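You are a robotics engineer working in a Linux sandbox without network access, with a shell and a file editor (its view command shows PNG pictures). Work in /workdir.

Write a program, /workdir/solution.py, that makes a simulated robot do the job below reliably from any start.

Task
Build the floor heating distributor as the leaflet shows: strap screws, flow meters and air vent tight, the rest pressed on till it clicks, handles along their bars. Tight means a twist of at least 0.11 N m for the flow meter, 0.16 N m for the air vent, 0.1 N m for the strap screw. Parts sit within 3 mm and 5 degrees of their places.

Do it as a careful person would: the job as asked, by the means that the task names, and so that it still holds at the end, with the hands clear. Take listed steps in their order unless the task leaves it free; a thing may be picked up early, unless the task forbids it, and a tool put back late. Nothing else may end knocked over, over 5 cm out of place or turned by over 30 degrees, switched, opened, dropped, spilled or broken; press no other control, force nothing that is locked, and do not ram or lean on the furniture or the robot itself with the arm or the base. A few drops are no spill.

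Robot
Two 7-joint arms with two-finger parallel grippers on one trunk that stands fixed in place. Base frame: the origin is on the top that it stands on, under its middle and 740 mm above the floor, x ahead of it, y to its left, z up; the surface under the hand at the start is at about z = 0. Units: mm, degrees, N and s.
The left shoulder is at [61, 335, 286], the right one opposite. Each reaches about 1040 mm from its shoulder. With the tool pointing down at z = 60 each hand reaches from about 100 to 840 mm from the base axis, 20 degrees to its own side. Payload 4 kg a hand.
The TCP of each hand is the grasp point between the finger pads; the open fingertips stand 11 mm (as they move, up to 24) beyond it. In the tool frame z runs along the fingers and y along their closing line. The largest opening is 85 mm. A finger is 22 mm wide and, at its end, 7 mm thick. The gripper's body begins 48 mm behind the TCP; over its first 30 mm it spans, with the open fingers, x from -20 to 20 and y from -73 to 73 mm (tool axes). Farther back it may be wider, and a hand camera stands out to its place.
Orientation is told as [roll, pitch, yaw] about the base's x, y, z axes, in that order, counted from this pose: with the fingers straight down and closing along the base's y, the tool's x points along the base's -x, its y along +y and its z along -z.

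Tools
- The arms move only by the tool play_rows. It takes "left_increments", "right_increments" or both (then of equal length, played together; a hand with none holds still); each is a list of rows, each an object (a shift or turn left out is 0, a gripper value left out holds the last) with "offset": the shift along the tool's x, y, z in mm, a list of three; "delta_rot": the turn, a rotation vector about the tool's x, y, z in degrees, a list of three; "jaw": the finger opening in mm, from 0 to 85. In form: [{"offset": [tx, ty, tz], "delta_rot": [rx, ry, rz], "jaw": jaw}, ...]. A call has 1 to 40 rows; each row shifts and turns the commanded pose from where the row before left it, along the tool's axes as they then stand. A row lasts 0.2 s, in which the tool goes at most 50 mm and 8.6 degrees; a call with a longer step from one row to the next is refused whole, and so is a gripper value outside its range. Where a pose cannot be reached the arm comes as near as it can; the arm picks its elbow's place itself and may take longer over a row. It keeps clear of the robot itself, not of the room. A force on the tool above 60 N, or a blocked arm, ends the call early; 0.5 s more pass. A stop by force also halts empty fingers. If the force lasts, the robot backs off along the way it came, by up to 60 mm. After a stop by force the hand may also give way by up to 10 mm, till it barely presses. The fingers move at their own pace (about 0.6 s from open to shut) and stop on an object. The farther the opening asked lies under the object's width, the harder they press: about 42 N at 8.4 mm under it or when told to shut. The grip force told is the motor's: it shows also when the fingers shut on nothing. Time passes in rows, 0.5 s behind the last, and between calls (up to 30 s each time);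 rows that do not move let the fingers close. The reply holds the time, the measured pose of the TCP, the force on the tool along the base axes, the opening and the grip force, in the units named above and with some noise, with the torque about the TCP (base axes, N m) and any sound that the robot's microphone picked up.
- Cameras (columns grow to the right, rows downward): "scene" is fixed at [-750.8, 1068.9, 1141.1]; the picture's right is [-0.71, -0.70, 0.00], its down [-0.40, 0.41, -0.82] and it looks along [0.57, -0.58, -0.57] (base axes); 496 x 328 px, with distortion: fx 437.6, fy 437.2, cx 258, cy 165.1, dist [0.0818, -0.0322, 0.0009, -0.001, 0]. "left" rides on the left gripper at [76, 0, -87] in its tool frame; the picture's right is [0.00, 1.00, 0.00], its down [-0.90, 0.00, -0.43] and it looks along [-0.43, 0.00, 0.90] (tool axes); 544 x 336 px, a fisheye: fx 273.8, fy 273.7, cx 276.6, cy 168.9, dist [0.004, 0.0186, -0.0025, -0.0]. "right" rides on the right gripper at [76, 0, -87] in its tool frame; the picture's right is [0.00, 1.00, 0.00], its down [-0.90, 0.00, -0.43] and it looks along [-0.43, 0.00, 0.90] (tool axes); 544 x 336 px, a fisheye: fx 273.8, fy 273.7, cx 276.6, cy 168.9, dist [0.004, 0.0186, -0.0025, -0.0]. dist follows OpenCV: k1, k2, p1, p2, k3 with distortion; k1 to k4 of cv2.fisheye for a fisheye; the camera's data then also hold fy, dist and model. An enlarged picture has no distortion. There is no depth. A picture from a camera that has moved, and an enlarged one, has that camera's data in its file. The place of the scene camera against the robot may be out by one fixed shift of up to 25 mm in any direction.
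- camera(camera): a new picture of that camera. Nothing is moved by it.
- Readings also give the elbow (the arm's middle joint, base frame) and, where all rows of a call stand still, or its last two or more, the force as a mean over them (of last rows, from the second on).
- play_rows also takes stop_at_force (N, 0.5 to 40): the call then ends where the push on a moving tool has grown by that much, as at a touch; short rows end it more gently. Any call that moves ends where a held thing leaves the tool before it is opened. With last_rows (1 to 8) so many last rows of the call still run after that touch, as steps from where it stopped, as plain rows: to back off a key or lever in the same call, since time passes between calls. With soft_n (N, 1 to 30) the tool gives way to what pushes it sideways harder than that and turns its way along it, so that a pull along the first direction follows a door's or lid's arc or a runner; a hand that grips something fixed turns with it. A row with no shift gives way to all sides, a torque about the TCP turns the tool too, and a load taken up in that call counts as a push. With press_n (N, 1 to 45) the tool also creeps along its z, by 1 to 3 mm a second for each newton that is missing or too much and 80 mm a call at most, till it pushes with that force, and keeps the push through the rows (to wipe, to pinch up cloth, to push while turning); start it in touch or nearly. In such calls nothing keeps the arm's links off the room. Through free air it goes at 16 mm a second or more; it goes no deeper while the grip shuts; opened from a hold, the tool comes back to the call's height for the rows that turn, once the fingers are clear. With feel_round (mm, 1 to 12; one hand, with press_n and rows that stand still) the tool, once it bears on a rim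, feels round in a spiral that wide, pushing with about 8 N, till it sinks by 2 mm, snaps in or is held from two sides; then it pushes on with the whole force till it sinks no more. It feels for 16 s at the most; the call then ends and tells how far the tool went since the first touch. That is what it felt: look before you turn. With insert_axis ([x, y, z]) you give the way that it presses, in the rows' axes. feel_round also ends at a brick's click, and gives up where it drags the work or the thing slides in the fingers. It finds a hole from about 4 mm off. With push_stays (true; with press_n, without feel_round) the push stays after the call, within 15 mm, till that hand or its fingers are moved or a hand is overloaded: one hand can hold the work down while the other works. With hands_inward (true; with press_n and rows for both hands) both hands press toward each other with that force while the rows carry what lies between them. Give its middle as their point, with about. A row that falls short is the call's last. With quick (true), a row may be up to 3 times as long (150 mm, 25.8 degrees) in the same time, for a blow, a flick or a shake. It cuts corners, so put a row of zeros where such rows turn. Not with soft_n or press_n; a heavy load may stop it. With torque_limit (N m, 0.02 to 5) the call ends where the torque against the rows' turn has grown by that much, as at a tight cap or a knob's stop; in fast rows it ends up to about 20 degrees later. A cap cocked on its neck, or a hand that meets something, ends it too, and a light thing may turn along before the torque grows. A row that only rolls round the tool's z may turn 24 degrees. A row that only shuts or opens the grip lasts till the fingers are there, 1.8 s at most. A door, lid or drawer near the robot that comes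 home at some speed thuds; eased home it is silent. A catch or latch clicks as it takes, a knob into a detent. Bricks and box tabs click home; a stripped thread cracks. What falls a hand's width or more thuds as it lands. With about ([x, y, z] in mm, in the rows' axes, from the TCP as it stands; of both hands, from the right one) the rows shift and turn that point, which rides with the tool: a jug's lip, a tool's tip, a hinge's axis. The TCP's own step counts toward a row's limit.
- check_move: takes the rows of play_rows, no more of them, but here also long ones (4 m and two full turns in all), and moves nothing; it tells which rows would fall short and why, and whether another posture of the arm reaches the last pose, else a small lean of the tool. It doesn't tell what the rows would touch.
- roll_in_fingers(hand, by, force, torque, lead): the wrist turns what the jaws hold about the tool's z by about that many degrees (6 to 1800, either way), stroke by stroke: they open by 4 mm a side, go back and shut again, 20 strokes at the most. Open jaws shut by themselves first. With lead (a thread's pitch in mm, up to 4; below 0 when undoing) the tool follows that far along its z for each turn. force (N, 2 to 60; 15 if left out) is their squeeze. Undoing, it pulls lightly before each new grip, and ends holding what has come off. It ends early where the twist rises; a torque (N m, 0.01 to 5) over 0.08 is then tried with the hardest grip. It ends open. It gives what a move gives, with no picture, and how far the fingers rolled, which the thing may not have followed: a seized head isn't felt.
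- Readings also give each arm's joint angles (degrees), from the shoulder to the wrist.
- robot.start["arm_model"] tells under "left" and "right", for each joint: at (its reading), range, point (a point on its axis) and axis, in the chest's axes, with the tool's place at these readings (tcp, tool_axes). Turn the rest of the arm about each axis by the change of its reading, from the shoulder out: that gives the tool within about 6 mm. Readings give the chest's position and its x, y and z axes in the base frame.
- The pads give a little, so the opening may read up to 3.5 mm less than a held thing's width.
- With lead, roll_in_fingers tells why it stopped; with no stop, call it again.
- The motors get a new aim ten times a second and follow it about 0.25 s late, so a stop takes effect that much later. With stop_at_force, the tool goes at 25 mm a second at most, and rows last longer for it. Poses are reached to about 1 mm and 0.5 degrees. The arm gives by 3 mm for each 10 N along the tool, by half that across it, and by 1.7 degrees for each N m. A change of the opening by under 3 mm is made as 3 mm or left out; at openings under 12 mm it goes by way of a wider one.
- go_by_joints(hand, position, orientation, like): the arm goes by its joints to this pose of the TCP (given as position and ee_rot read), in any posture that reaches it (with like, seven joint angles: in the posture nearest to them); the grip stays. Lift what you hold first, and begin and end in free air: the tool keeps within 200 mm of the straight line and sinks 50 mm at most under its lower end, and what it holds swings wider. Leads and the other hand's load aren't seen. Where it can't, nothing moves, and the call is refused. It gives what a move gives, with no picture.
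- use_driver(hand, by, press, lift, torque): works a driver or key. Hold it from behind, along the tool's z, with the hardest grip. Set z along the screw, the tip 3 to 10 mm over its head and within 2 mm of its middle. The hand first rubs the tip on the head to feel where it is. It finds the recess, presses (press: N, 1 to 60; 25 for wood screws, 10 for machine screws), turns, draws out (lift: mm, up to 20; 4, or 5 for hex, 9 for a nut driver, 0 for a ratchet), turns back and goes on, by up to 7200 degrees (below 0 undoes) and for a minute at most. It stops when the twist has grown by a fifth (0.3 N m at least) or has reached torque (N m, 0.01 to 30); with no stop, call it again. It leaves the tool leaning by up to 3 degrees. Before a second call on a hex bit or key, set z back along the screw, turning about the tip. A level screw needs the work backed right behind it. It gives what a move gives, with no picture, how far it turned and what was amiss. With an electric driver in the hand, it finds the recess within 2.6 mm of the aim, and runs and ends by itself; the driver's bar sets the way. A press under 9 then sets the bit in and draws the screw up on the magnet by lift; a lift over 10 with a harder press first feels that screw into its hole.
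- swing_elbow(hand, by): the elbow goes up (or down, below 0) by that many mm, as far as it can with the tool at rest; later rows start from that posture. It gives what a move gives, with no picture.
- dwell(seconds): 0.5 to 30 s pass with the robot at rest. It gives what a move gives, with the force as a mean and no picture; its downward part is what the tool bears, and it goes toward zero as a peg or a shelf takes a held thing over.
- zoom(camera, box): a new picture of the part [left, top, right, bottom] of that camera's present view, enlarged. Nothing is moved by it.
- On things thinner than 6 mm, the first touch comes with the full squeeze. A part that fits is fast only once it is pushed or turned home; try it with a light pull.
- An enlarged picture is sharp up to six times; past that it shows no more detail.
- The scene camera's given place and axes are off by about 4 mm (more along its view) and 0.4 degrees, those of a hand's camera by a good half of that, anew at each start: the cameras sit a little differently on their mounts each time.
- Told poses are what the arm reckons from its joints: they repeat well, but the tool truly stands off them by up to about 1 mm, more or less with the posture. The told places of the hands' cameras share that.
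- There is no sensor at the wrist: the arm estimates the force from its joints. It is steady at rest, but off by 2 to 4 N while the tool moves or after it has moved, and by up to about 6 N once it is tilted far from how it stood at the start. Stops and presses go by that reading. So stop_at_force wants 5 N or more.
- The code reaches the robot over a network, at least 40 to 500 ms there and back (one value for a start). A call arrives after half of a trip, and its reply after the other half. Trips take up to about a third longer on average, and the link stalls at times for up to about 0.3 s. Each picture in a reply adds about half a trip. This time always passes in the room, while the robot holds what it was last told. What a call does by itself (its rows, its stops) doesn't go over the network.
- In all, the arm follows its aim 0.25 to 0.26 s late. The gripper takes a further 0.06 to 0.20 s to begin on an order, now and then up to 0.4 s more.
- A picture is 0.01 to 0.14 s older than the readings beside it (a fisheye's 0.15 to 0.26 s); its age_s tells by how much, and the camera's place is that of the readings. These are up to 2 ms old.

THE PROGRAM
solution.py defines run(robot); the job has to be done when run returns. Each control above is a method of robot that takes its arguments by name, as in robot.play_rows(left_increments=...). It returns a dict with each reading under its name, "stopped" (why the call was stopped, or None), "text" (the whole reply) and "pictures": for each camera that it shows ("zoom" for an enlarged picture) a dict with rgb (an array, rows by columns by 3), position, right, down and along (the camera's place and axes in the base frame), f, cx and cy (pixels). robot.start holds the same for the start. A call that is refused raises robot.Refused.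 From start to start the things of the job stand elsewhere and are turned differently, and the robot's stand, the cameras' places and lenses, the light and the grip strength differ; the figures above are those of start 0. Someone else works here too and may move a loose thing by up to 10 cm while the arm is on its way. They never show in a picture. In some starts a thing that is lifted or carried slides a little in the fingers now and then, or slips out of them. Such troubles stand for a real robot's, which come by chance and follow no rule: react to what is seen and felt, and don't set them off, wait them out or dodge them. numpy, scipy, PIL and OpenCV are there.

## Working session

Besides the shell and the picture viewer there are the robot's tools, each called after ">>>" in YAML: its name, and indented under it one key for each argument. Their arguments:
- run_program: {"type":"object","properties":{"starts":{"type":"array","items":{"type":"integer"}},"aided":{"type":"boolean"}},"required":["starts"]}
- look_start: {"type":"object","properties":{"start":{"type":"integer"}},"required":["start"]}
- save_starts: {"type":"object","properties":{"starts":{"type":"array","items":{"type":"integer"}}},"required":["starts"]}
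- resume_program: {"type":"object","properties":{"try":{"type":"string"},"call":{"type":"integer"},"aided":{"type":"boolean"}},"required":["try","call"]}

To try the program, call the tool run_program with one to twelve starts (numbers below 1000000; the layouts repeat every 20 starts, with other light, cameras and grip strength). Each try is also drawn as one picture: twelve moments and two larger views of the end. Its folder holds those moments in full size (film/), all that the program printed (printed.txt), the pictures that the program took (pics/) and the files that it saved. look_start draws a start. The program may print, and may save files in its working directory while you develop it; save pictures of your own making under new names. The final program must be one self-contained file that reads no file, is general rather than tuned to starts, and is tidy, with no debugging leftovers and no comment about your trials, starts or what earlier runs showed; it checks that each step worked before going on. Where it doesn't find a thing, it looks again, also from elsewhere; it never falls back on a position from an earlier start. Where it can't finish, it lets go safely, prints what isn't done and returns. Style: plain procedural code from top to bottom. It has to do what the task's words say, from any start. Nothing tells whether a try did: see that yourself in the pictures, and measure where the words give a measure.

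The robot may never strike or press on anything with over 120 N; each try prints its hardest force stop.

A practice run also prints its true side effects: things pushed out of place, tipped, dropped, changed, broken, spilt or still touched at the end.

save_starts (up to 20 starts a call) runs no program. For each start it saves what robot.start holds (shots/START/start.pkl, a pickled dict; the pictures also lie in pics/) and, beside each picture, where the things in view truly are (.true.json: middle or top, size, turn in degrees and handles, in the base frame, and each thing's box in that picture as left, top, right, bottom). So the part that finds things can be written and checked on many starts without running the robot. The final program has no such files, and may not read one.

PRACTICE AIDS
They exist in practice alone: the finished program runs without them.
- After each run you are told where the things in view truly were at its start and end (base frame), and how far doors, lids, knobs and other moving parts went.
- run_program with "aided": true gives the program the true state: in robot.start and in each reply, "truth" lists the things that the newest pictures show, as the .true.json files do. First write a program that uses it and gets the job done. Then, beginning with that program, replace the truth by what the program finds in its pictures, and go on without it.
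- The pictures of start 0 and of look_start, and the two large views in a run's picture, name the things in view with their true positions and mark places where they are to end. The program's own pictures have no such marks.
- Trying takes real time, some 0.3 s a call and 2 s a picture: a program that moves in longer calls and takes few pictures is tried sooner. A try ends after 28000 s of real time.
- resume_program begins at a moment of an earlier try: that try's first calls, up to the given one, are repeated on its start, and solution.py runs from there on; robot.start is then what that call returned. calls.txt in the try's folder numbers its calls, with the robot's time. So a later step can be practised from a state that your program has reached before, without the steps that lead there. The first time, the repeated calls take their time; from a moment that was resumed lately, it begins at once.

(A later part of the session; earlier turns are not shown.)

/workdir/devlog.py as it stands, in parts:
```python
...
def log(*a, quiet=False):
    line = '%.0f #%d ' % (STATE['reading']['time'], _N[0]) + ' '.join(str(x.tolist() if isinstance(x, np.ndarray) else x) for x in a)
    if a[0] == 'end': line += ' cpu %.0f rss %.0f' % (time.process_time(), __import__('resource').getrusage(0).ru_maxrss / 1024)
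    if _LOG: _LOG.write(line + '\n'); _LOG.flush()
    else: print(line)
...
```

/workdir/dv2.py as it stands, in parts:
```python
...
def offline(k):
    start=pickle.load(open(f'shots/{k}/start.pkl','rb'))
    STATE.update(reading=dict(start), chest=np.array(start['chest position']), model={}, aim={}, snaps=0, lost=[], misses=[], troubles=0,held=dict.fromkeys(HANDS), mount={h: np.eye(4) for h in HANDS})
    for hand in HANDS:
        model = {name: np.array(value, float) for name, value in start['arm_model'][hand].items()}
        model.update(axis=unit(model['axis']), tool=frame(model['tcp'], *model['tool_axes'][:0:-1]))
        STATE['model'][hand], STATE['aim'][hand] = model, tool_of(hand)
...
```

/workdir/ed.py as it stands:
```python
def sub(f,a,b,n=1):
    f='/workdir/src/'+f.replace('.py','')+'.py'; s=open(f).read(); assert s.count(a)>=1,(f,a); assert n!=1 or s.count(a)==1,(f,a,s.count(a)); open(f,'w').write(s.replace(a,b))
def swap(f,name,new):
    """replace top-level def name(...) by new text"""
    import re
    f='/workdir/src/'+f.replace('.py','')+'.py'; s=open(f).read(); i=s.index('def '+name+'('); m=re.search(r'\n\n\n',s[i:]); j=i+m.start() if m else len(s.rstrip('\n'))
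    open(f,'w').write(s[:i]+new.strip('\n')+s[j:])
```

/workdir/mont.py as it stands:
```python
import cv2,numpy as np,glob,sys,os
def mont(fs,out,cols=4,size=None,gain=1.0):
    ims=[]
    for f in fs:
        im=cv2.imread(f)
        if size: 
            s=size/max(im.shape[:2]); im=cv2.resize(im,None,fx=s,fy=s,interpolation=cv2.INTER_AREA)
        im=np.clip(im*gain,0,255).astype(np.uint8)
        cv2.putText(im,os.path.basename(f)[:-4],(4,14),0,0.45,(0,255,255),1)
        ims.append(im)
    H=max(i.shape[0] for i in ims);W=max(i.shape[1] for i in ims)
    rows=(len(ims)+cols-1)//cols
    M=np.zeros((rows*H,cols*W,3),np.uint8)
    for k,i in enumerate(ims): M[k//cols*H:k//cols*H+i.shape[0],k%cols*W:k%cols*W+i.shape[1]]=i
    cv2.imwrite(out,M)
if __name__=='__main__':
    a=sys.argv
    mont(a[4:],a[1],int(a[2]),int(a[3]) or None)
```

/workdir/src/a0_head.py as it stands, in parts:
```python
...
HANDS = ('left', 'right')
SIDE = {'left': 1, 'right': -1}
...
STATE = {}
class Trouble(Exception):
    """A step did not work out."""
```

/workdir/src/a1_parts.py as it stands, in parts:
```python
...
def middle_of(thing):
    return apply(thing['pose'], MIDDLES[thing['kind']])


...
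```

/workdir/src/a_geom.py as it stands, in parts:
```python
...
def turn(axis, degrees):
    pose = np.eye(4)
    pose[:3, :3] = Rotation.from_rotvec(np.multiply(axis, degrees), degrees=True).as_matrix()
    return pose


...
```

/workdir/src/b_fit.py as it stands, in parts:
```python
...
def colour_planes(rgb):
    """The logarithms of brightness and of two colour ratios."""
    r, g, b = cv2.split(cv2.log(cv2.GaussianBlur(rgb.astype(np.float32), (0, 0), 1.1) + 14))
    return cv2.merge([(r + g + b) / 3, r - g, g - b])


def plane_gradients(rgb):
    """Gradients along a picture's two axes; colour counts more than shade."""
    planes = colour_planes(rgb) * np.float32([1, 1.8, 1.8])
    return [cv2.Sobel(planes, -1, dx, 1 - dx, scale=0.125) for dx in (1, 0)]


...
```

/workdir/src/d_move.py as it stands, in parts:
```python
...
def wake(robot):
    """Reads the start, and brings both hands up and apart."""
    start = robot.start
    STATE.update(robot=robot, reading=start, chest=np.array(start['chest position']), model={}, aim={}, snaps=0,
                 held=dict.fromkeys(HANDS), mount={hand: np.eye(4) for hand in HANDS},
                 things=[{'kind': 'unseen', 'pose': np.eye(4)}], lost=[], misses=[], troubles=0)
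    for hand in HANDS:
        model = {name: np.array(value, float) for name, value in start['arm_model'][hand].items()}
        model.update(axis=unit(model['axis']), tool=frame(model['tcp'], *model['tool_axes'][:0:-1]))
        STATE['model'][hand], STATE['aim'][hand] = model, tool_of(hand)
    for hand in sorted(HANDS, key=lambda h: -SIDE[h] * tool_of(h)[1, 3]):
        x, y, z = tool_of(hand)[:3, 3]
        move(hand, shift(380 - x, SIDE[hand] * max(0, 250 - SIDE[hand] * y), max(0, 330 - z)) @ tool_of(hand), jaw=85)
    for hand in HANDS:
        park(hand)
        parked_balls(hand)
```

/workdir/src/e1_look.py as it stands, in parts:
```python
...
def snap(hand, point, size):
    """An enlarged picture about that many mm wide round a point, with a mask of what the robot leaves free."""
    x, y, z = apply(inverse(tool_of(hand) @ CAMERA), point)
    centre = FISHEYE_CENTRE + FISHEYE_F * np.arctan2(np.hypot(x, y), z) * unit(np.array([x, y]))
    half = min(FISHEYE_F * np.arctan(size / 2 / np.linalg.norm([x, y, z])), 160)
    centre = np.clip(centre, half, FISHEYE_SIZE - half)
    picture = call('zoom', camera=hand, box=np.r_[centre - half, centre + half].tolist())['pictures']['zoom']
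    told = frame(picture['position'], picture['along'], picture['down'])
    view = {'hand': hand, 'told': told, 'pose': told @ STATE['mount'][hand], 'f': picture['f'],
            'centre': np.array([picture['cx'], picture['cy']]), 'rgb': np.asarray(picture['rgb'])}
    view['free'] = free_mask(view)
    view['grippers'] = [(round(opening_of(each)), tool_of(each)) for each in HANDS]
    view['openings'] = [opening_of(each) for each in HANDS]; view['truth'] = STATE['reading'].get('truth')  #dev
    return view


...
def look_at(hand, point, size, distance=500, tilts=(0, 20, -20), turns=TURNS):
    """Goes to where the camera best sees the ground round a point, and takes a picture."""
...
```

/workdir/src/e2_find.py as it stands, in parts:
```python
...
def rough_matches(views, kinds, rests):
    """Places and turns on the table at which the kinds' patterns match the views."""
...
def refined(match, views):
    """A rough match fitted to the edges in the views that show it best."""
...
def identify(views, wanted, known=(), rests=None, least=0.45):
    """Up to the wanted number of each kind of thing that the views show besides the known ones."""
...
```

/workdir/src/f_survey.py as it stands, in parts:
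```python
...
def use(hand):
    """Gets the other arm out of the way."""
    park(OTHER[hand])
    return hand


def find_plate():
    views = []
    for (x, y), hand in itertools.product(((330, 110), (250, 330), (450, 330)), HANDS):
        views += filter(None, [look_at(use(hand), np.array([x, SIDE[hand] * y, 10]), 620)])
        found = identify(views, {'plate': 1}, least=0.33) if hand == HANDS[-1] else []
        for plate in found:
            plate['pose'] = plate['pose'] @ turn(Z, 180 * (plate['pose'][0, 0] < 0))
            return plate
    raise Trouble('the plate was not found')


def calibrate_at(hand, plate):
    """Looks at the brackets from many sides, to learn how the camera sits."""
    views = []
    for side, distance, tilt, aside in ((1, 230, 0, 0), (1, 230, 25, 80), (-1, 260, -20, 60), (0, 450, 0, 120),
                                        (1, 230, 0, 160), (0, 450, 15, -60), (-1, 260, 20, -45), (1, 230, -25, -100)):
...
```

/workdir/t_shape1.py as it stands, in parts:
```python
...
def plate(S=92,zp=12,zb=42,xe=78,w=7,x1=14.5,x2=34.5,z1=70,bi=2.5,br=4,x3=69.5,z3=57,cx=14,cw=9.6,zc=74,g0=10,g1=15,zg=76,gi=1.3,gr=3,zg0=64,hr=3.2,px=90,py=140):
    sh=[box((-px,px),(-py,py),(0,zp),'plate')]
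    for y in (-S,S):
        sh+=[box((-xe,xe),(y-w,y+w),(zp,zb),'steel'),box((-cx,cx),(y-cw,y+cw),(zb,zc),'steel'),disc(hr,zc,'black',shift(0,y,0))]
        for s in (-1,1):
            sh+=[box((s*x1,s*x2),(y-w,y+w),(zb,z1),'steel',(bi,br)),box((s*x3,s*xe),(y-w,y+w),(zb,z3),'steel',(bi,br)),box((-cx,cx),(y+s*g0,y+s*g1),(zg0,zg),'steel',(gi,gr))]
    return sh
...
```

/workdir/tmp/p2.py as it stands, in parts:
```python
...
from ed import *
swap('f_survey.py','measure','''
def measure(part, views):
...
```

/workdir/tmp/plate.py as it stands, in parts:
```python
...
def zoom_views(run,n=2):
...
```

```bash
cd /workdir; cat > tmp/e.py <<'E'
from ed import *
sub('b_fit','''def plane_gradients(rgb):''','''def colour_gains(rgb):
    """The factors that take a camera's cast and dimness out, as judged by the wood in a picture of the table."""
    rgb = np.asarray(rgb)[20:250, 100:440]
    yellowish = colour_planes(rgb)[..., 2]
    low, high = np.percentile(yellowish, [70, 90])
    gains = [120, 98, 70] / np.maximum(np.median(rgb[(low <= yellowish) & (yellowish <= high)], axis=0), 1)
    return gains / min(gains.min(), 1)


def plane_gradients(rgb):''')
sub('e1_look','''            'centre': np.array([picture['cx'], picture['cy']]), 'rgb': np.asarray(picture['rgb'])}''','''            'centre': np.array([picture['cx'], picture['cy']]),
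            'rgb': np.uint8(np.minimum(np.asarray(picture['rgb']) * STATE['gains'][hand] + 0.5, 255))}''')
sub('d_move','''                 things=[{'kind': 'unseen', 'pose': np.eye(4)}], lost=[], misses=[], troubles=0)
''','''                 gains={hand: colour_gains(start['pictures'][hand]['rgb']) for hand in HANDS},
                 things=[{'kind': 'unseen', 'pose': np.eye(4)}], lost=[], misses=[], troubles=0)
    log('gains', *[STATE['gains'][hand].round(2) for hand in HANDS])  #dev
''')
E
python tmp/e.py
cat > tmp/plate2.py <<'E'
exec(open('/workdir/tmp/plate.py').read().split("if __name__")[0])
offline(0)
seen=set()
for run in sorted(glob.glob('runs/03[1-9]_start*')+glob.glob('runs/040_start*'))[::-1]:
    k=run.split('start')[1]
    if k in seen or not os.path.exists(run+'/small.pkl'): continue
    seen.add(k)
    STATE['things']=[]
    vs=zoom_views(run); G=[]
    for v,h in zip(vs,HANDS):
        g=colour_gains(cv2.imread(run+f'/pics/000_{h}.png')[:,:,::-1].copy()); G.append(g.round(2).tolist())
        v['rgb']=np.uint8(np.minimum(v['rgb']*g+0.5,255))
    ms=rough_matches(vs,['plate'],None)[:5]
    out=k+' '
    for sl in (0.001,3):
        for v in vs: v['slack']=sl
        rs=sorted([refined(m,vs) for m in ms],key=lambda r:-r['score'])
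        out+=f" | {middle_of(rs[0])[:2].round().tolist()} "+' '.join('%.2f'%r['score'] for r in rs[:3])
    print(out,'rough',' '.join('%.2f'%m['score'] for m in ms[:2]),G if max(map(max,G))>1.12 else '')
E
python tmp/plate2.py
```

```text
419  | [321.0, 10.0] 0.57 0.36 0.35 | [326.0, 16.0] 0.62 0.38 0.35 rough 0.75 0.56 
417  | [323.0, 61.0] 0.61 0.39 0.31 | [331.0, 59.0] 0.62 0.39 0.30 rough 0.77 0.51 
415  | [320.0, 160.0] 0.71 0.32 0.30 | [320.0, 163.0] 0.70 0.35 0.31 rough 0.74 0.55 
410  | [322.0, -39.0] 0.63 0.37 0.35 | [319.0, -37.0] 0.63 0.38 0.35 rough 0.74 0.54 
409  | [322.0, -142.0] 0.63 0.34 0.26 | [322.0, -136.0] 0.60 0.34 0.27 rough 0.68 0.48 
408  | [319.0, -139.0] 0.61 0.34 | [321.0, -137.0] 0.59 0.34 rough 0.64 0.46 
405  | [318.0, -136.0] 0.50 0.22 | [307.0, -137.0] 0.59 0.26 rough 0.70 0.47 
404  | [321.0, 162.0] 0.66 0.35 0.30 | [314.0, 172.0] 0.63 0.35 0.32 rough 0.71 0.51 
403  | [320.0, 58.0] 0.51 0.28 0.26 | [322.0, 66.0] 0.59 0.31 0.27 rough 0.73 0.48 
402  | [319.0, 66.0] 0.56 0.33 0.26 | [314.0, 68.0] 0.61 0.33 0.27 rough 0.72 0.45 
401  | [325.0, 162.0] 0.63 0.27 0.26 | [326.0, 157.0] 0.61 0.28 0.28 rough 0.65 0.49 
400  | [319.0, -40.0] 0.57 0.37 0.26 | [306.0, -40.0] 0.58 0.36 0.28 rough 0.72 0.46 [[1.0, 1.28, 1.47], [1.0, 1.04, 1.06]]
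7  | [320.0, -139.0] 0.64 0.37 0.28 | [324.0, -140.0] 0.63 0.36 0.27 rough 0.68 0.50 
6  | [322.0, 163.0] 0.70 0.32 0.31 | [322.0, 162.0] 0.70 0.32 0.31 rough 0.72 0.50 
18  | [320.0, -37.0] 0.52 0.35 0.31 | [306.0, -42.0] 0.53 0.34 0.33 rough 0.74 0.52 
17  | [322.0, 58.0] 0.57 0.39 0.29 | [333.0, 60.0] 0.62 0.37 0.30 rough 0.75 0.50 
16  | [323.0, 60.0] 0.62 0.37 0.31 | [315.0, 51.0] 0.58 0.37 0.35 rough 0.73 0.48 
15  | [320.0, 162.0] 0.64 0.28 0.25 | [326.0, 151.0] 0.56 0.28 0.27 rough 0.72 0.53 
14  | [318.0, -139.0] 0.54 0.39 0.27 | [325.0, -148.0] 0.58 0.38 0.29 rough 0.70 0.52 
13  | [319.0, -43.0] 0.59 0.43 0.35 | [327.0, -53.0] 0.58 0.44 0.30 rough 0.76 0.52 
12  | [321.0, -140.0] 0.65 0.35 0.22 | [319.0, -145.0] 0.63 0.35 0.24 rough 0.68 0.50 
11  | [325.0, -141.0] 0.64 0.27 0.23 | [335.0, -127.0] 0.54 0.27 0.24 rough 0.68 0.48 
8  | [322.0, -142.0] 0.69 0.25 | [312.0, -141.0] 0.67 0.26 rough 0.73 0.50 
3  | [320.0, 58.0] 0.62 0.36 0.30 | [309.0, 50.0] 0.58 0.36 0.30 rough 0.76 0.49 
10  | [320.0, -38.0] 0.55 0.36 0.34 | [318.0, -48.0] 0.57 0.35 0.35 rough 0.72 0.54 
1  | [321.0, 160.0] 0.65 0.30 0.29 | [320.0, 164.0] 0.64 0.30 0.29 rough 0.68 0.49 
9  | [320.0, -139.0] 0.55 0.34 0.21 | [324.0, -129.0] 0.51 0.34 0.24 rough 0.66 0.47 [[1.04, 1.08, 1.13], [1.0, 1.03, 1.03]]
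4  | [322.0, 159.0] 0.69 0.38 0.36 | [313.0, 166.0] 0.66 0.38 0.37 rough 0.72 0.53 
5  | [319.0, -141.0] 0.54 0.26 0.21 | [312.0, -147.0] 0.57 0.27 0.24 rough 0.71 0.47 
2  | [320.0, 58.0] 0.60 0.36 0.36 | [317.0, 38.0] 0.49 0.36 0.36 rough 0.77 0.50 
0  | [320.0, -41.0] 0.52 | [319.0, -46.0] 0.54 rough 0.67 Traceback (most recent call last):
  File "/workdir/tmp/plate2.py", line 18, in <module>
    out+=f" | {middle_of(rs[0])[:2].round().tolist()} "+' '.join('%.2f'%r['score'] for r in rs[:3])
                         ~~^^^
IndexError: list index out of range
```

```bash
cd /workdir; cat > tmp/e.py <<'E'
from ed import *
swap('f_survey','find_plate','''
def find_plate():
    """Looks from more and more places till the plate is seen clearly."""
    views, found = [], []
    for x, y in ((330, 110), (250, 330), (450, 330)):
        for hand in HANDS:
            views += filter(None, [look_at(use(hand), np.array([x, SIDE[hand] * y, 10]), 620)])
        found += identify(views, {'plate': 1}, least=0.33) if views else []
        if any(plate['score'] > 0.47 for plate in found):
            break
    if not found:
        raise Trouble('no plate was found')
    plate = max(found, key=lambda thing: thing['score'])
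    return {**plate, 'pose': plate['pose'] @ turn(Z, 180 * (plate['pose'][0, 0] < 0))}
''')
E
python tmp/e.py; grep -n -E 'trouble|done' runs/040_start403/log.txt | cut -c1-120 | tail -42
```

```text
50:485 #268 done return bar
55:505 #278 trouble the strap has moved
58:520 #286 trouble the strap is not where it was
72:604 #321 trouble the strap has slipped
90:738 #380 trouble the strap did not go onto its seat
98:770 #402 done strap
116:854 #447 done strap
145:1201 #520 done screw
173:1555 #596 done screw
204:1812 #687 done flow meter
227:2017 #753 done flow meter
250:2229 #822 done flow meter
265:2295 #858 done lock ring
284:2380 #901 done lock ring
299:2434 #935 done lock ring
318:2542 #995 done actuator
337:2645 #1050 done actuator
356:2744 #1104 done actuator
373:2815 #1142 done thermometer
383:2884 #1173 trouble the air vent has slipped
398:3006 #1233 trouble the air vent has slid in the fingers
402:3062 #1255 trouble the air vent is not where it was
425:3266 #1341 trouble the air vent did not go onto its seat
434:3354 #1373 trouble the air vent did not go onto its seat
443:3441 #1405 trouble the air vent did not go onto its seat
461:3604 #1472 trouble the air vent did not go onto its seat
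470:3673 #1498 trouble the air vent did not go onto its seat
479:3738 #1521 trouble the air vent did not go onto its seat
497:3916 #1592 trouble the air vent did not go onto its seat
506:4004 #1624 trouble the air vent did not go onto its seat
515:4092 #1656 trouble the air vent did not go onto its seat
533:4276 #1729 trouble the air vent did not go onto its seat
542:4352 #1756 trouble the air vent did not go onto its seat
551:4418 #1780 trouble the air vent did not go onto its seat
569:4576 #1846 trouble the air vent did not go onto its seat
578:4664 #1878 trouble the air vent did not go onto its seat
599:5095 #1923 trouble the air vent is not home
626:5416 #2060 done air vent
641:5476 #2097 done cap
649:5498 #2112 trouble the left hand was stopped in row 2 (left hand): the held thing left the tool; the commanded pose 
671:5668 #2192 done blue handle
685:5733 #2227 done red handle
```

```bash
cd /workdir; sed -n '374,445p;575,626p' runs/040_start403/log.txt | cut -c1-170
```

```text
2833 #1149   measure air vent [140.6, 342.9, 16.0] 0.6 0.32 
2833 #1149 pick air vent left [141.0, 343.0, 16.0] cost 3.9 tilt 42 True 0
2848 #1156   flat 0.24 propped 0.30 [0.9, -0.1, 0.1] 7.4
2848 #1156   measure air vent [140.7, 342.7, 16.0] 0.57 0.24 
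2856 #1159   grip left 31.5 of 32
2858 #1160     > play_rows {} left hand out of reach, approached as far as the arm can: row 6 (row 6: the arm would meet the robot's body; short by 3.0 mm and 0.0 degrees
2859 #1162   hold air vent moved 6.4 edges 0.16 w 30.9 [2.5, -0.2, 2.4][-0.0, -1.7, 0.0] 
2870 #1167   both air vent [3.6, 0.4, 14.9][-0.0, 6.6, 0.0] 0.32 0.13 2 
2883 #1172     > play_rows {'stop_at_force': 5} stopped in row 3 (left hand): touch
2884 #1173 trouble the air vent has slipped
2914 #1186   flat 0.11 propped 0.32 [0.6, -5.1, -1.0] 25.6
2914 #1186   measure air vent [136.5, 334.6, 15.0] 0.61 0.32 
2914 #1186 pick air vent right [136.0, 335.0, 15.0] cost 3.7 tilt 15 True 1
2919 #1190   flat 0.30 propped 0.34 [-0.1, 0.1, -0.9] 4.2
2919 #1190   measure air vent [136.6, 334.4, 16.0] 0.56 0.3 
2926 #1193   grip right 31.3 of 32
2929 #1196   hold air vent moved 2.1 edges 0.35 w 31.3 [0.9, -0.3, 0.5][-0.0, 4.4, 0.0] 
2933 #1199   both air vent [1.2, -0.2, 0.0][0.0, 4.7, 0.0] 0.31 0.31 2 
2936 #1200 handover air vent [329.0, 383.0, 123.0]
2956 #1211   both air vent [0.3, 0.8, -0.5][0.0, -0.1, -0.0] 0.34 0.34 2 
2963 #1214   grip left 31.9 of 32
2967 #1219   both air vent [0.7, 0.7, 0.1][0.0, 0.3, -0.0] 0.34 0.34 2 
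2987 #1227   hold air vent moved 1.0 edges 0.28 w 31.5 [0.9, -0.5, 0.2][-0.0, 0.5, -0.0] 
2997 #1231   both air vent [-1.1, -0.2, -0.5][-0.0, -13.2, -0.0] 0.37 0.31 2 
3006 #1233 trouble the air vent has slid in the fingers
3009 #1235 aside air vent [156.0, 3.0, 55.0]
3062 #1255   flat 0.05 propped 0.10 [-2.2, -2.6, -0.8] 7.5
3062 #1255   measure air vent [160.4, -3.4, 26.5] 0.18 0.05 
3062 #1255 trouble the air vent is not where it was
3078 #1263   sweep air vent 2 [129.0, 12.0, 16.0]0.60
3078 #1263 found air vent [129.0, 12.0, 16.0] [-1.0, 0.0, 0.0] 
3109 #1276   flat 0.28 propped 0.24 [-0.8, -0.4, 1.0] 13.2
3109 #1276   measure air vent [128.4, 13.6, 16.0] 0.54 0.28 
3109 #1276 pick air vent left [128.0, 14.0, 16.0] cost 0.2 tilt 0 True 1
3120 #1282   flat 0.25 propped 0.25 [-0.5, -0.1, 1.0] 13.0
3120 #1282   measure air vent [128.1, 13.3, 16.0] 0.58 0.25 
3128 #1285   grip left 31.5 of 32
3130 #1288   hold air vent moved 2.3 edges 0.28 w 31.5 [-0.6, 0.5, -0.2][-0.0, 2.5, -0.0] 
3130 #1288   both air vent [6.6, 0.3, 0.4][-0.0, -4.2, -0.0] 0.34 0.27 1 
3130 #1288 handover air vent [330.0, -266.0, 125.0]
3151 #1298   both air vent [1.2, -0.1, -0.6][0.0, 2.8, -0.0] 0.39 0.39 2 
3158 #1301   grip right 31.9 of 32
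3162 #1306   both air vent [-0.8, -0.1, 1.9][-0.0, 0.0, 0.0] 0.3 0.3 2 
3182 #1314   hold air vent moved 0.7 edges 0.43 w 31.5 [0.2, -0.3, -0.5][0.0, 1.0, 0.0] 
3198 #1320   both air vent [0.2, -0.3, -0.4][0.0, 0.8, -0.0] 0.38 0.38 2 
3212 #1325   host flow bar [-0.2, 0.4] 0.5
3216 #1327     > play_rows {'stop_at_force': 5} stopped in row 7 (right hand): touch
3216 #1327   down air vent [0.1, -0.4, 3.4]
3234 #1328     > play_rows {'press_n': 7, 'feel_round': 4} the right tool went since the first touch: [-1.4, 0.0, 0.0]
3235 #1329   felt air vent [-1.1, -0.1, 3.2]
3251 #1337   both air vent [-0.3, 0.3, 0.2][-0.0, -0.3, 0.0] 0.38 0.38 2 
3266 #1341 trouble the air vent did not go onto its seat
3270 #1346   hold air vent moved 0.3 edges 0.42 w 31.5 [0.2, -0.2, -0.2][-0.0, -0.0, 0.0] 
3286 #1352   both air vent [0.0, -0.3, 0.1][0.0, -0.1, -0.0] 0.4 0.4 2 
3300 #1357   host flow bar [0.2, -0.0] 0.5
3304 #1359     > play_rows {'stop_at_force': 5} stopped in row 8 (right hand): touch
3304 #1359   down air vent [0.1, -0.0, 3.3]
3322 #1360     > play_rows {'press_n': 7, 'feel_round': 4} the right tool went since the first touch: [-0.9, 0.1, 0.0]
3323 #1361   felt air vent [-0.7, 0.4, 3.2]
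3339 #1369   both air vent [-0.1, -0.2, 0.2][0.0, -0.4, 0.0] 0.39 0.39 2 
3354 #1373 trouble the air vent did not go onto its seat
3359 #1378   hold air vent moved 0.1 edges 0.40 w 31.5 [0.1, -0.1, -0.2][0.0, -0.0, 0.0] 
3374 #1384   both air vent [-0.0, -0.1, -0.2][0.0, -0.2, 0.0] 0.39 0.39 2 
3388 #1389   host flow bar [-0.1, 0.1] 0.51
3392 #1391     > play_rows {'stop_at_force': 5} stopped in row 7 (right hand): touch
3392 #1391   down air vent [-0.1, 0.1, 3.3]
3409 #1392     > play_rows {'press_n': 7, 'feel_round': 4} the right tool went since the first touch: [-0.3, -0.3, 0.0]
3410 #1393   felt air vent [-0.6, -0.4, 3.3]
3427 #1401   both air vent [0.0, 0.1, 0.2][-0.1, -0.3, -0.0] 0.38 0.38 2 
3441 #1405 trouble the air vent did not go onto its seat
3444 #1407 aside air vent [160.0, -0.0, 52.0]
3476 #1422   flat 0.39 propped 0.45 [-0.1, -0.0, -1.7] 0.7
4632 #1865     > play_rows {'press_n': 7, 'feel_round': 4} the right tool went since the first touch: [-0.2, 0.5, 0.0]
4633 #1866   felt air vent [-0.2, -0.3, 3.0]
4649 #1874   both air vent [-0.0, -0.0, 0.3][0.0, -0.9, -0.0] 0.4 0.4 2 
4664 #1878 trouble the air vent did not go onto its seat
4669 #1883   hold air vent moved 0.3 edges 0.37 w 31.5 [0.2, 0.2, 0.2][-0.0, 0.3, -0.0] 
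4678 #1887   both air vent [-0.1, 0.1, 0.3][-0.0, -0.3, -0.0] 0.36 0.36 2 
4688 #1890   host flow bar [0.5, -0.1] 0.51
4691 #1892     > play_rows {'stop_at_force': 5} stopped in row 7 (right hand): touch
4691 #1892   down air vent [-0.1, -0.3, 2.6]
4709 #1893     > play_rows {'press_n': 7, 'feel_round': 4} the right tool went since the first touch: [-0.4, 0.1, -0.1]
4710 #1894   felt air vent [-0.4, -0.5, 2.5]
4768 #1900     > roll_in_fingers {'hand': 'right', 'by': 720, 'force': 30, 'lead': 0.05, 'torque': 0.24} fingers rolled: 720.0 | strokes: 5
4768 #1900   roll -0.2 [0.2, 0.8, -0.4] 0.5 47.7
4832 #1904     > roll_in_fingers {'hand': 'right', 'by': 720, 'force': 30, 'lead': 0.05, 'torque': 0.24} fingers rolled: 720.0 | strokes: 5
4832 #1904   roll 0.6 [-1.5, -0.4, 0.3] 0.1 47.7
4897 #1908     > roll_in_fingers {'hand': 'right', 'by': 720, 'force': 30, 'lead': 0.05, 'torque': 0.24} fingers rolled: 720.0 | strokes: 5
4897 #1908   roll -0.0 [1.0, 1.3, -0.0] 0.5 47.7
4962 #1912     > roll_in_fingers {'hand': 'right', 'by': 720, 'force': 30, 'lead': 0.05, 'torque': 0.24} fingers rolled: 720.0 | strokes: 5
4962 #1912   roll 0.6 [-0.4, -1.4, 1.1] 0.4 47.7
5024 #1914     > roll_in_fingers {'hand': 'right', 'by': 720, 'force': 30, 'lead': 0.05, 'torque': 0.24} fingers rolled: 720.0 | strokes: 5
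5024 #1914   roll 0.2 [-2.7, 1.1, 0.8] 1.1 47.7
5088 #1918     > roll_in_fingers {'hand': 'right', 'by': 720, 'force': 30, 'lead': 0.05, 'torque': 0.24} heard: thud | fingers rolled: 570.0 | strokes: 4 | stopped: the g
5088 #1918   roll 0.6 [-0.0, 0.8, -2.5] 0.4 0.0
5095 #1923   top air vent -3.6 force 0 snapped False
5095 #1923 trouble the air vent is not home
5106 #1930   sweep air vent 2 [436.0, 85.0, 16.0]0.48
5188 #1990   sweep air vent 16 [436.0, 85.0, 16.0]0.48 [444.0, 95.0, 16.0]0.74
5188 #1990 found air vent [444.0, 95.0, 16.0] [-1.0, 0.0, 0.0] 
5218 #2002   flat 0.47 propped 0.54 [-0.3, 0.0, -0.4] 2.9
5218 #2002   measure air vent [443.6, 96.2, 16.0] 0.75 0.47 
5218 #2002 pick air vent left [444.0, 96.0, 16.0] cost 0.1 tilt 0 True 0
5227 #2007   flat 0.45 propped 0.48 [0.0, -0.0, 0.1] 2.7
5227 #2007   measure air vent [443.1, 95.9, 16.0] 0.74 0.45 
5234 #2010   grip left 31.5 of 32
5238 #2013   hold air vent moved 1.0 edges 0.65 w 31.5 [-1.6, 0.1, 0.8][0.0, -0.4, -0.0] 
5238 #2013 handover air vent [391.0, -271.0, 133.0]
5258 #2023   both air vent [1.0, 0.3, 0.3][-0.0, 0.1, -0.0] 0.65 0.65 2 
5265 #2026   grip right 31.9 of 32
5270 #2031   both air vent [-0.1, 0.4, 0.4][0.0, 0.2, -0.0] 0.68 0.68 2 
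5287 #2039   hold air vent moved 0.9 edges 0.68 w 31.9 [-0.1, -0.6, -0.3][-0.0, 0.3, -0.0] 
5287 #2040   host flow bar [-0.1, -0.1] 0.5
5292 #2042     > play_rows {'stop_at_force': 5} stopped in row 9 (right hand): touch
5292 #2042   down air vent [-0.9, -0.6, -1.6]
5350 #2049     > roll_in_fingers {'hand': 'right', 'by': 720, 'force': 30, 'lead': 0.05, 'torque': 0.24} fingers rolled: 720.0 | strokes: 5
5350 #2049   roll -0.3 [-0.3, 0.2, -2.1] 0.5 47.7
5395 #2053     > roll_in_fingers {'hand': 'right', 'by': 720, 'force': 30, 'lead': 0.05, 'torque': 0.24} fingers rolled: 336.0 | strokes: 4 | stopped: the twist at the wr
5395 #2053   roll -0.4 [0.0, 0.1, -1.6] 0.5 47.7
5409 #2055     > roll_in_fingers {'hand': 'right', 'by': 200, 'force': 30, 'lead': 0.05, 'torque': 0.24} fingers rolled: 1.0 | strokes: 2 | stopped: the twist at the wris
5409 #2055   roll 0.3 [-0.1, 0.3, 0.3] 0.1 47.7
5415 #2059     > play_rows {'stop_at_force': 5} stopped in row 9 (right hand): touch
5416 #2060   top air vent 0.3 force 0 snapped False
5416 #2060 done air vent
```

```bash
cd /workdir; python mont.py tmp/m.png 4 400 runs/040_start403/d1149* runs/040_start403/d1156* runs/040_start403/d1276* runs/040_start403/d1320* runs/040_start403/d1422* runs/040_start403/d2007* runs/040_start403/d2039*; grep -o 'airvent[^ ]*' runs/040_start403/log.txt | head -1
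```

```text
airvent[140,340,16]0.55
```

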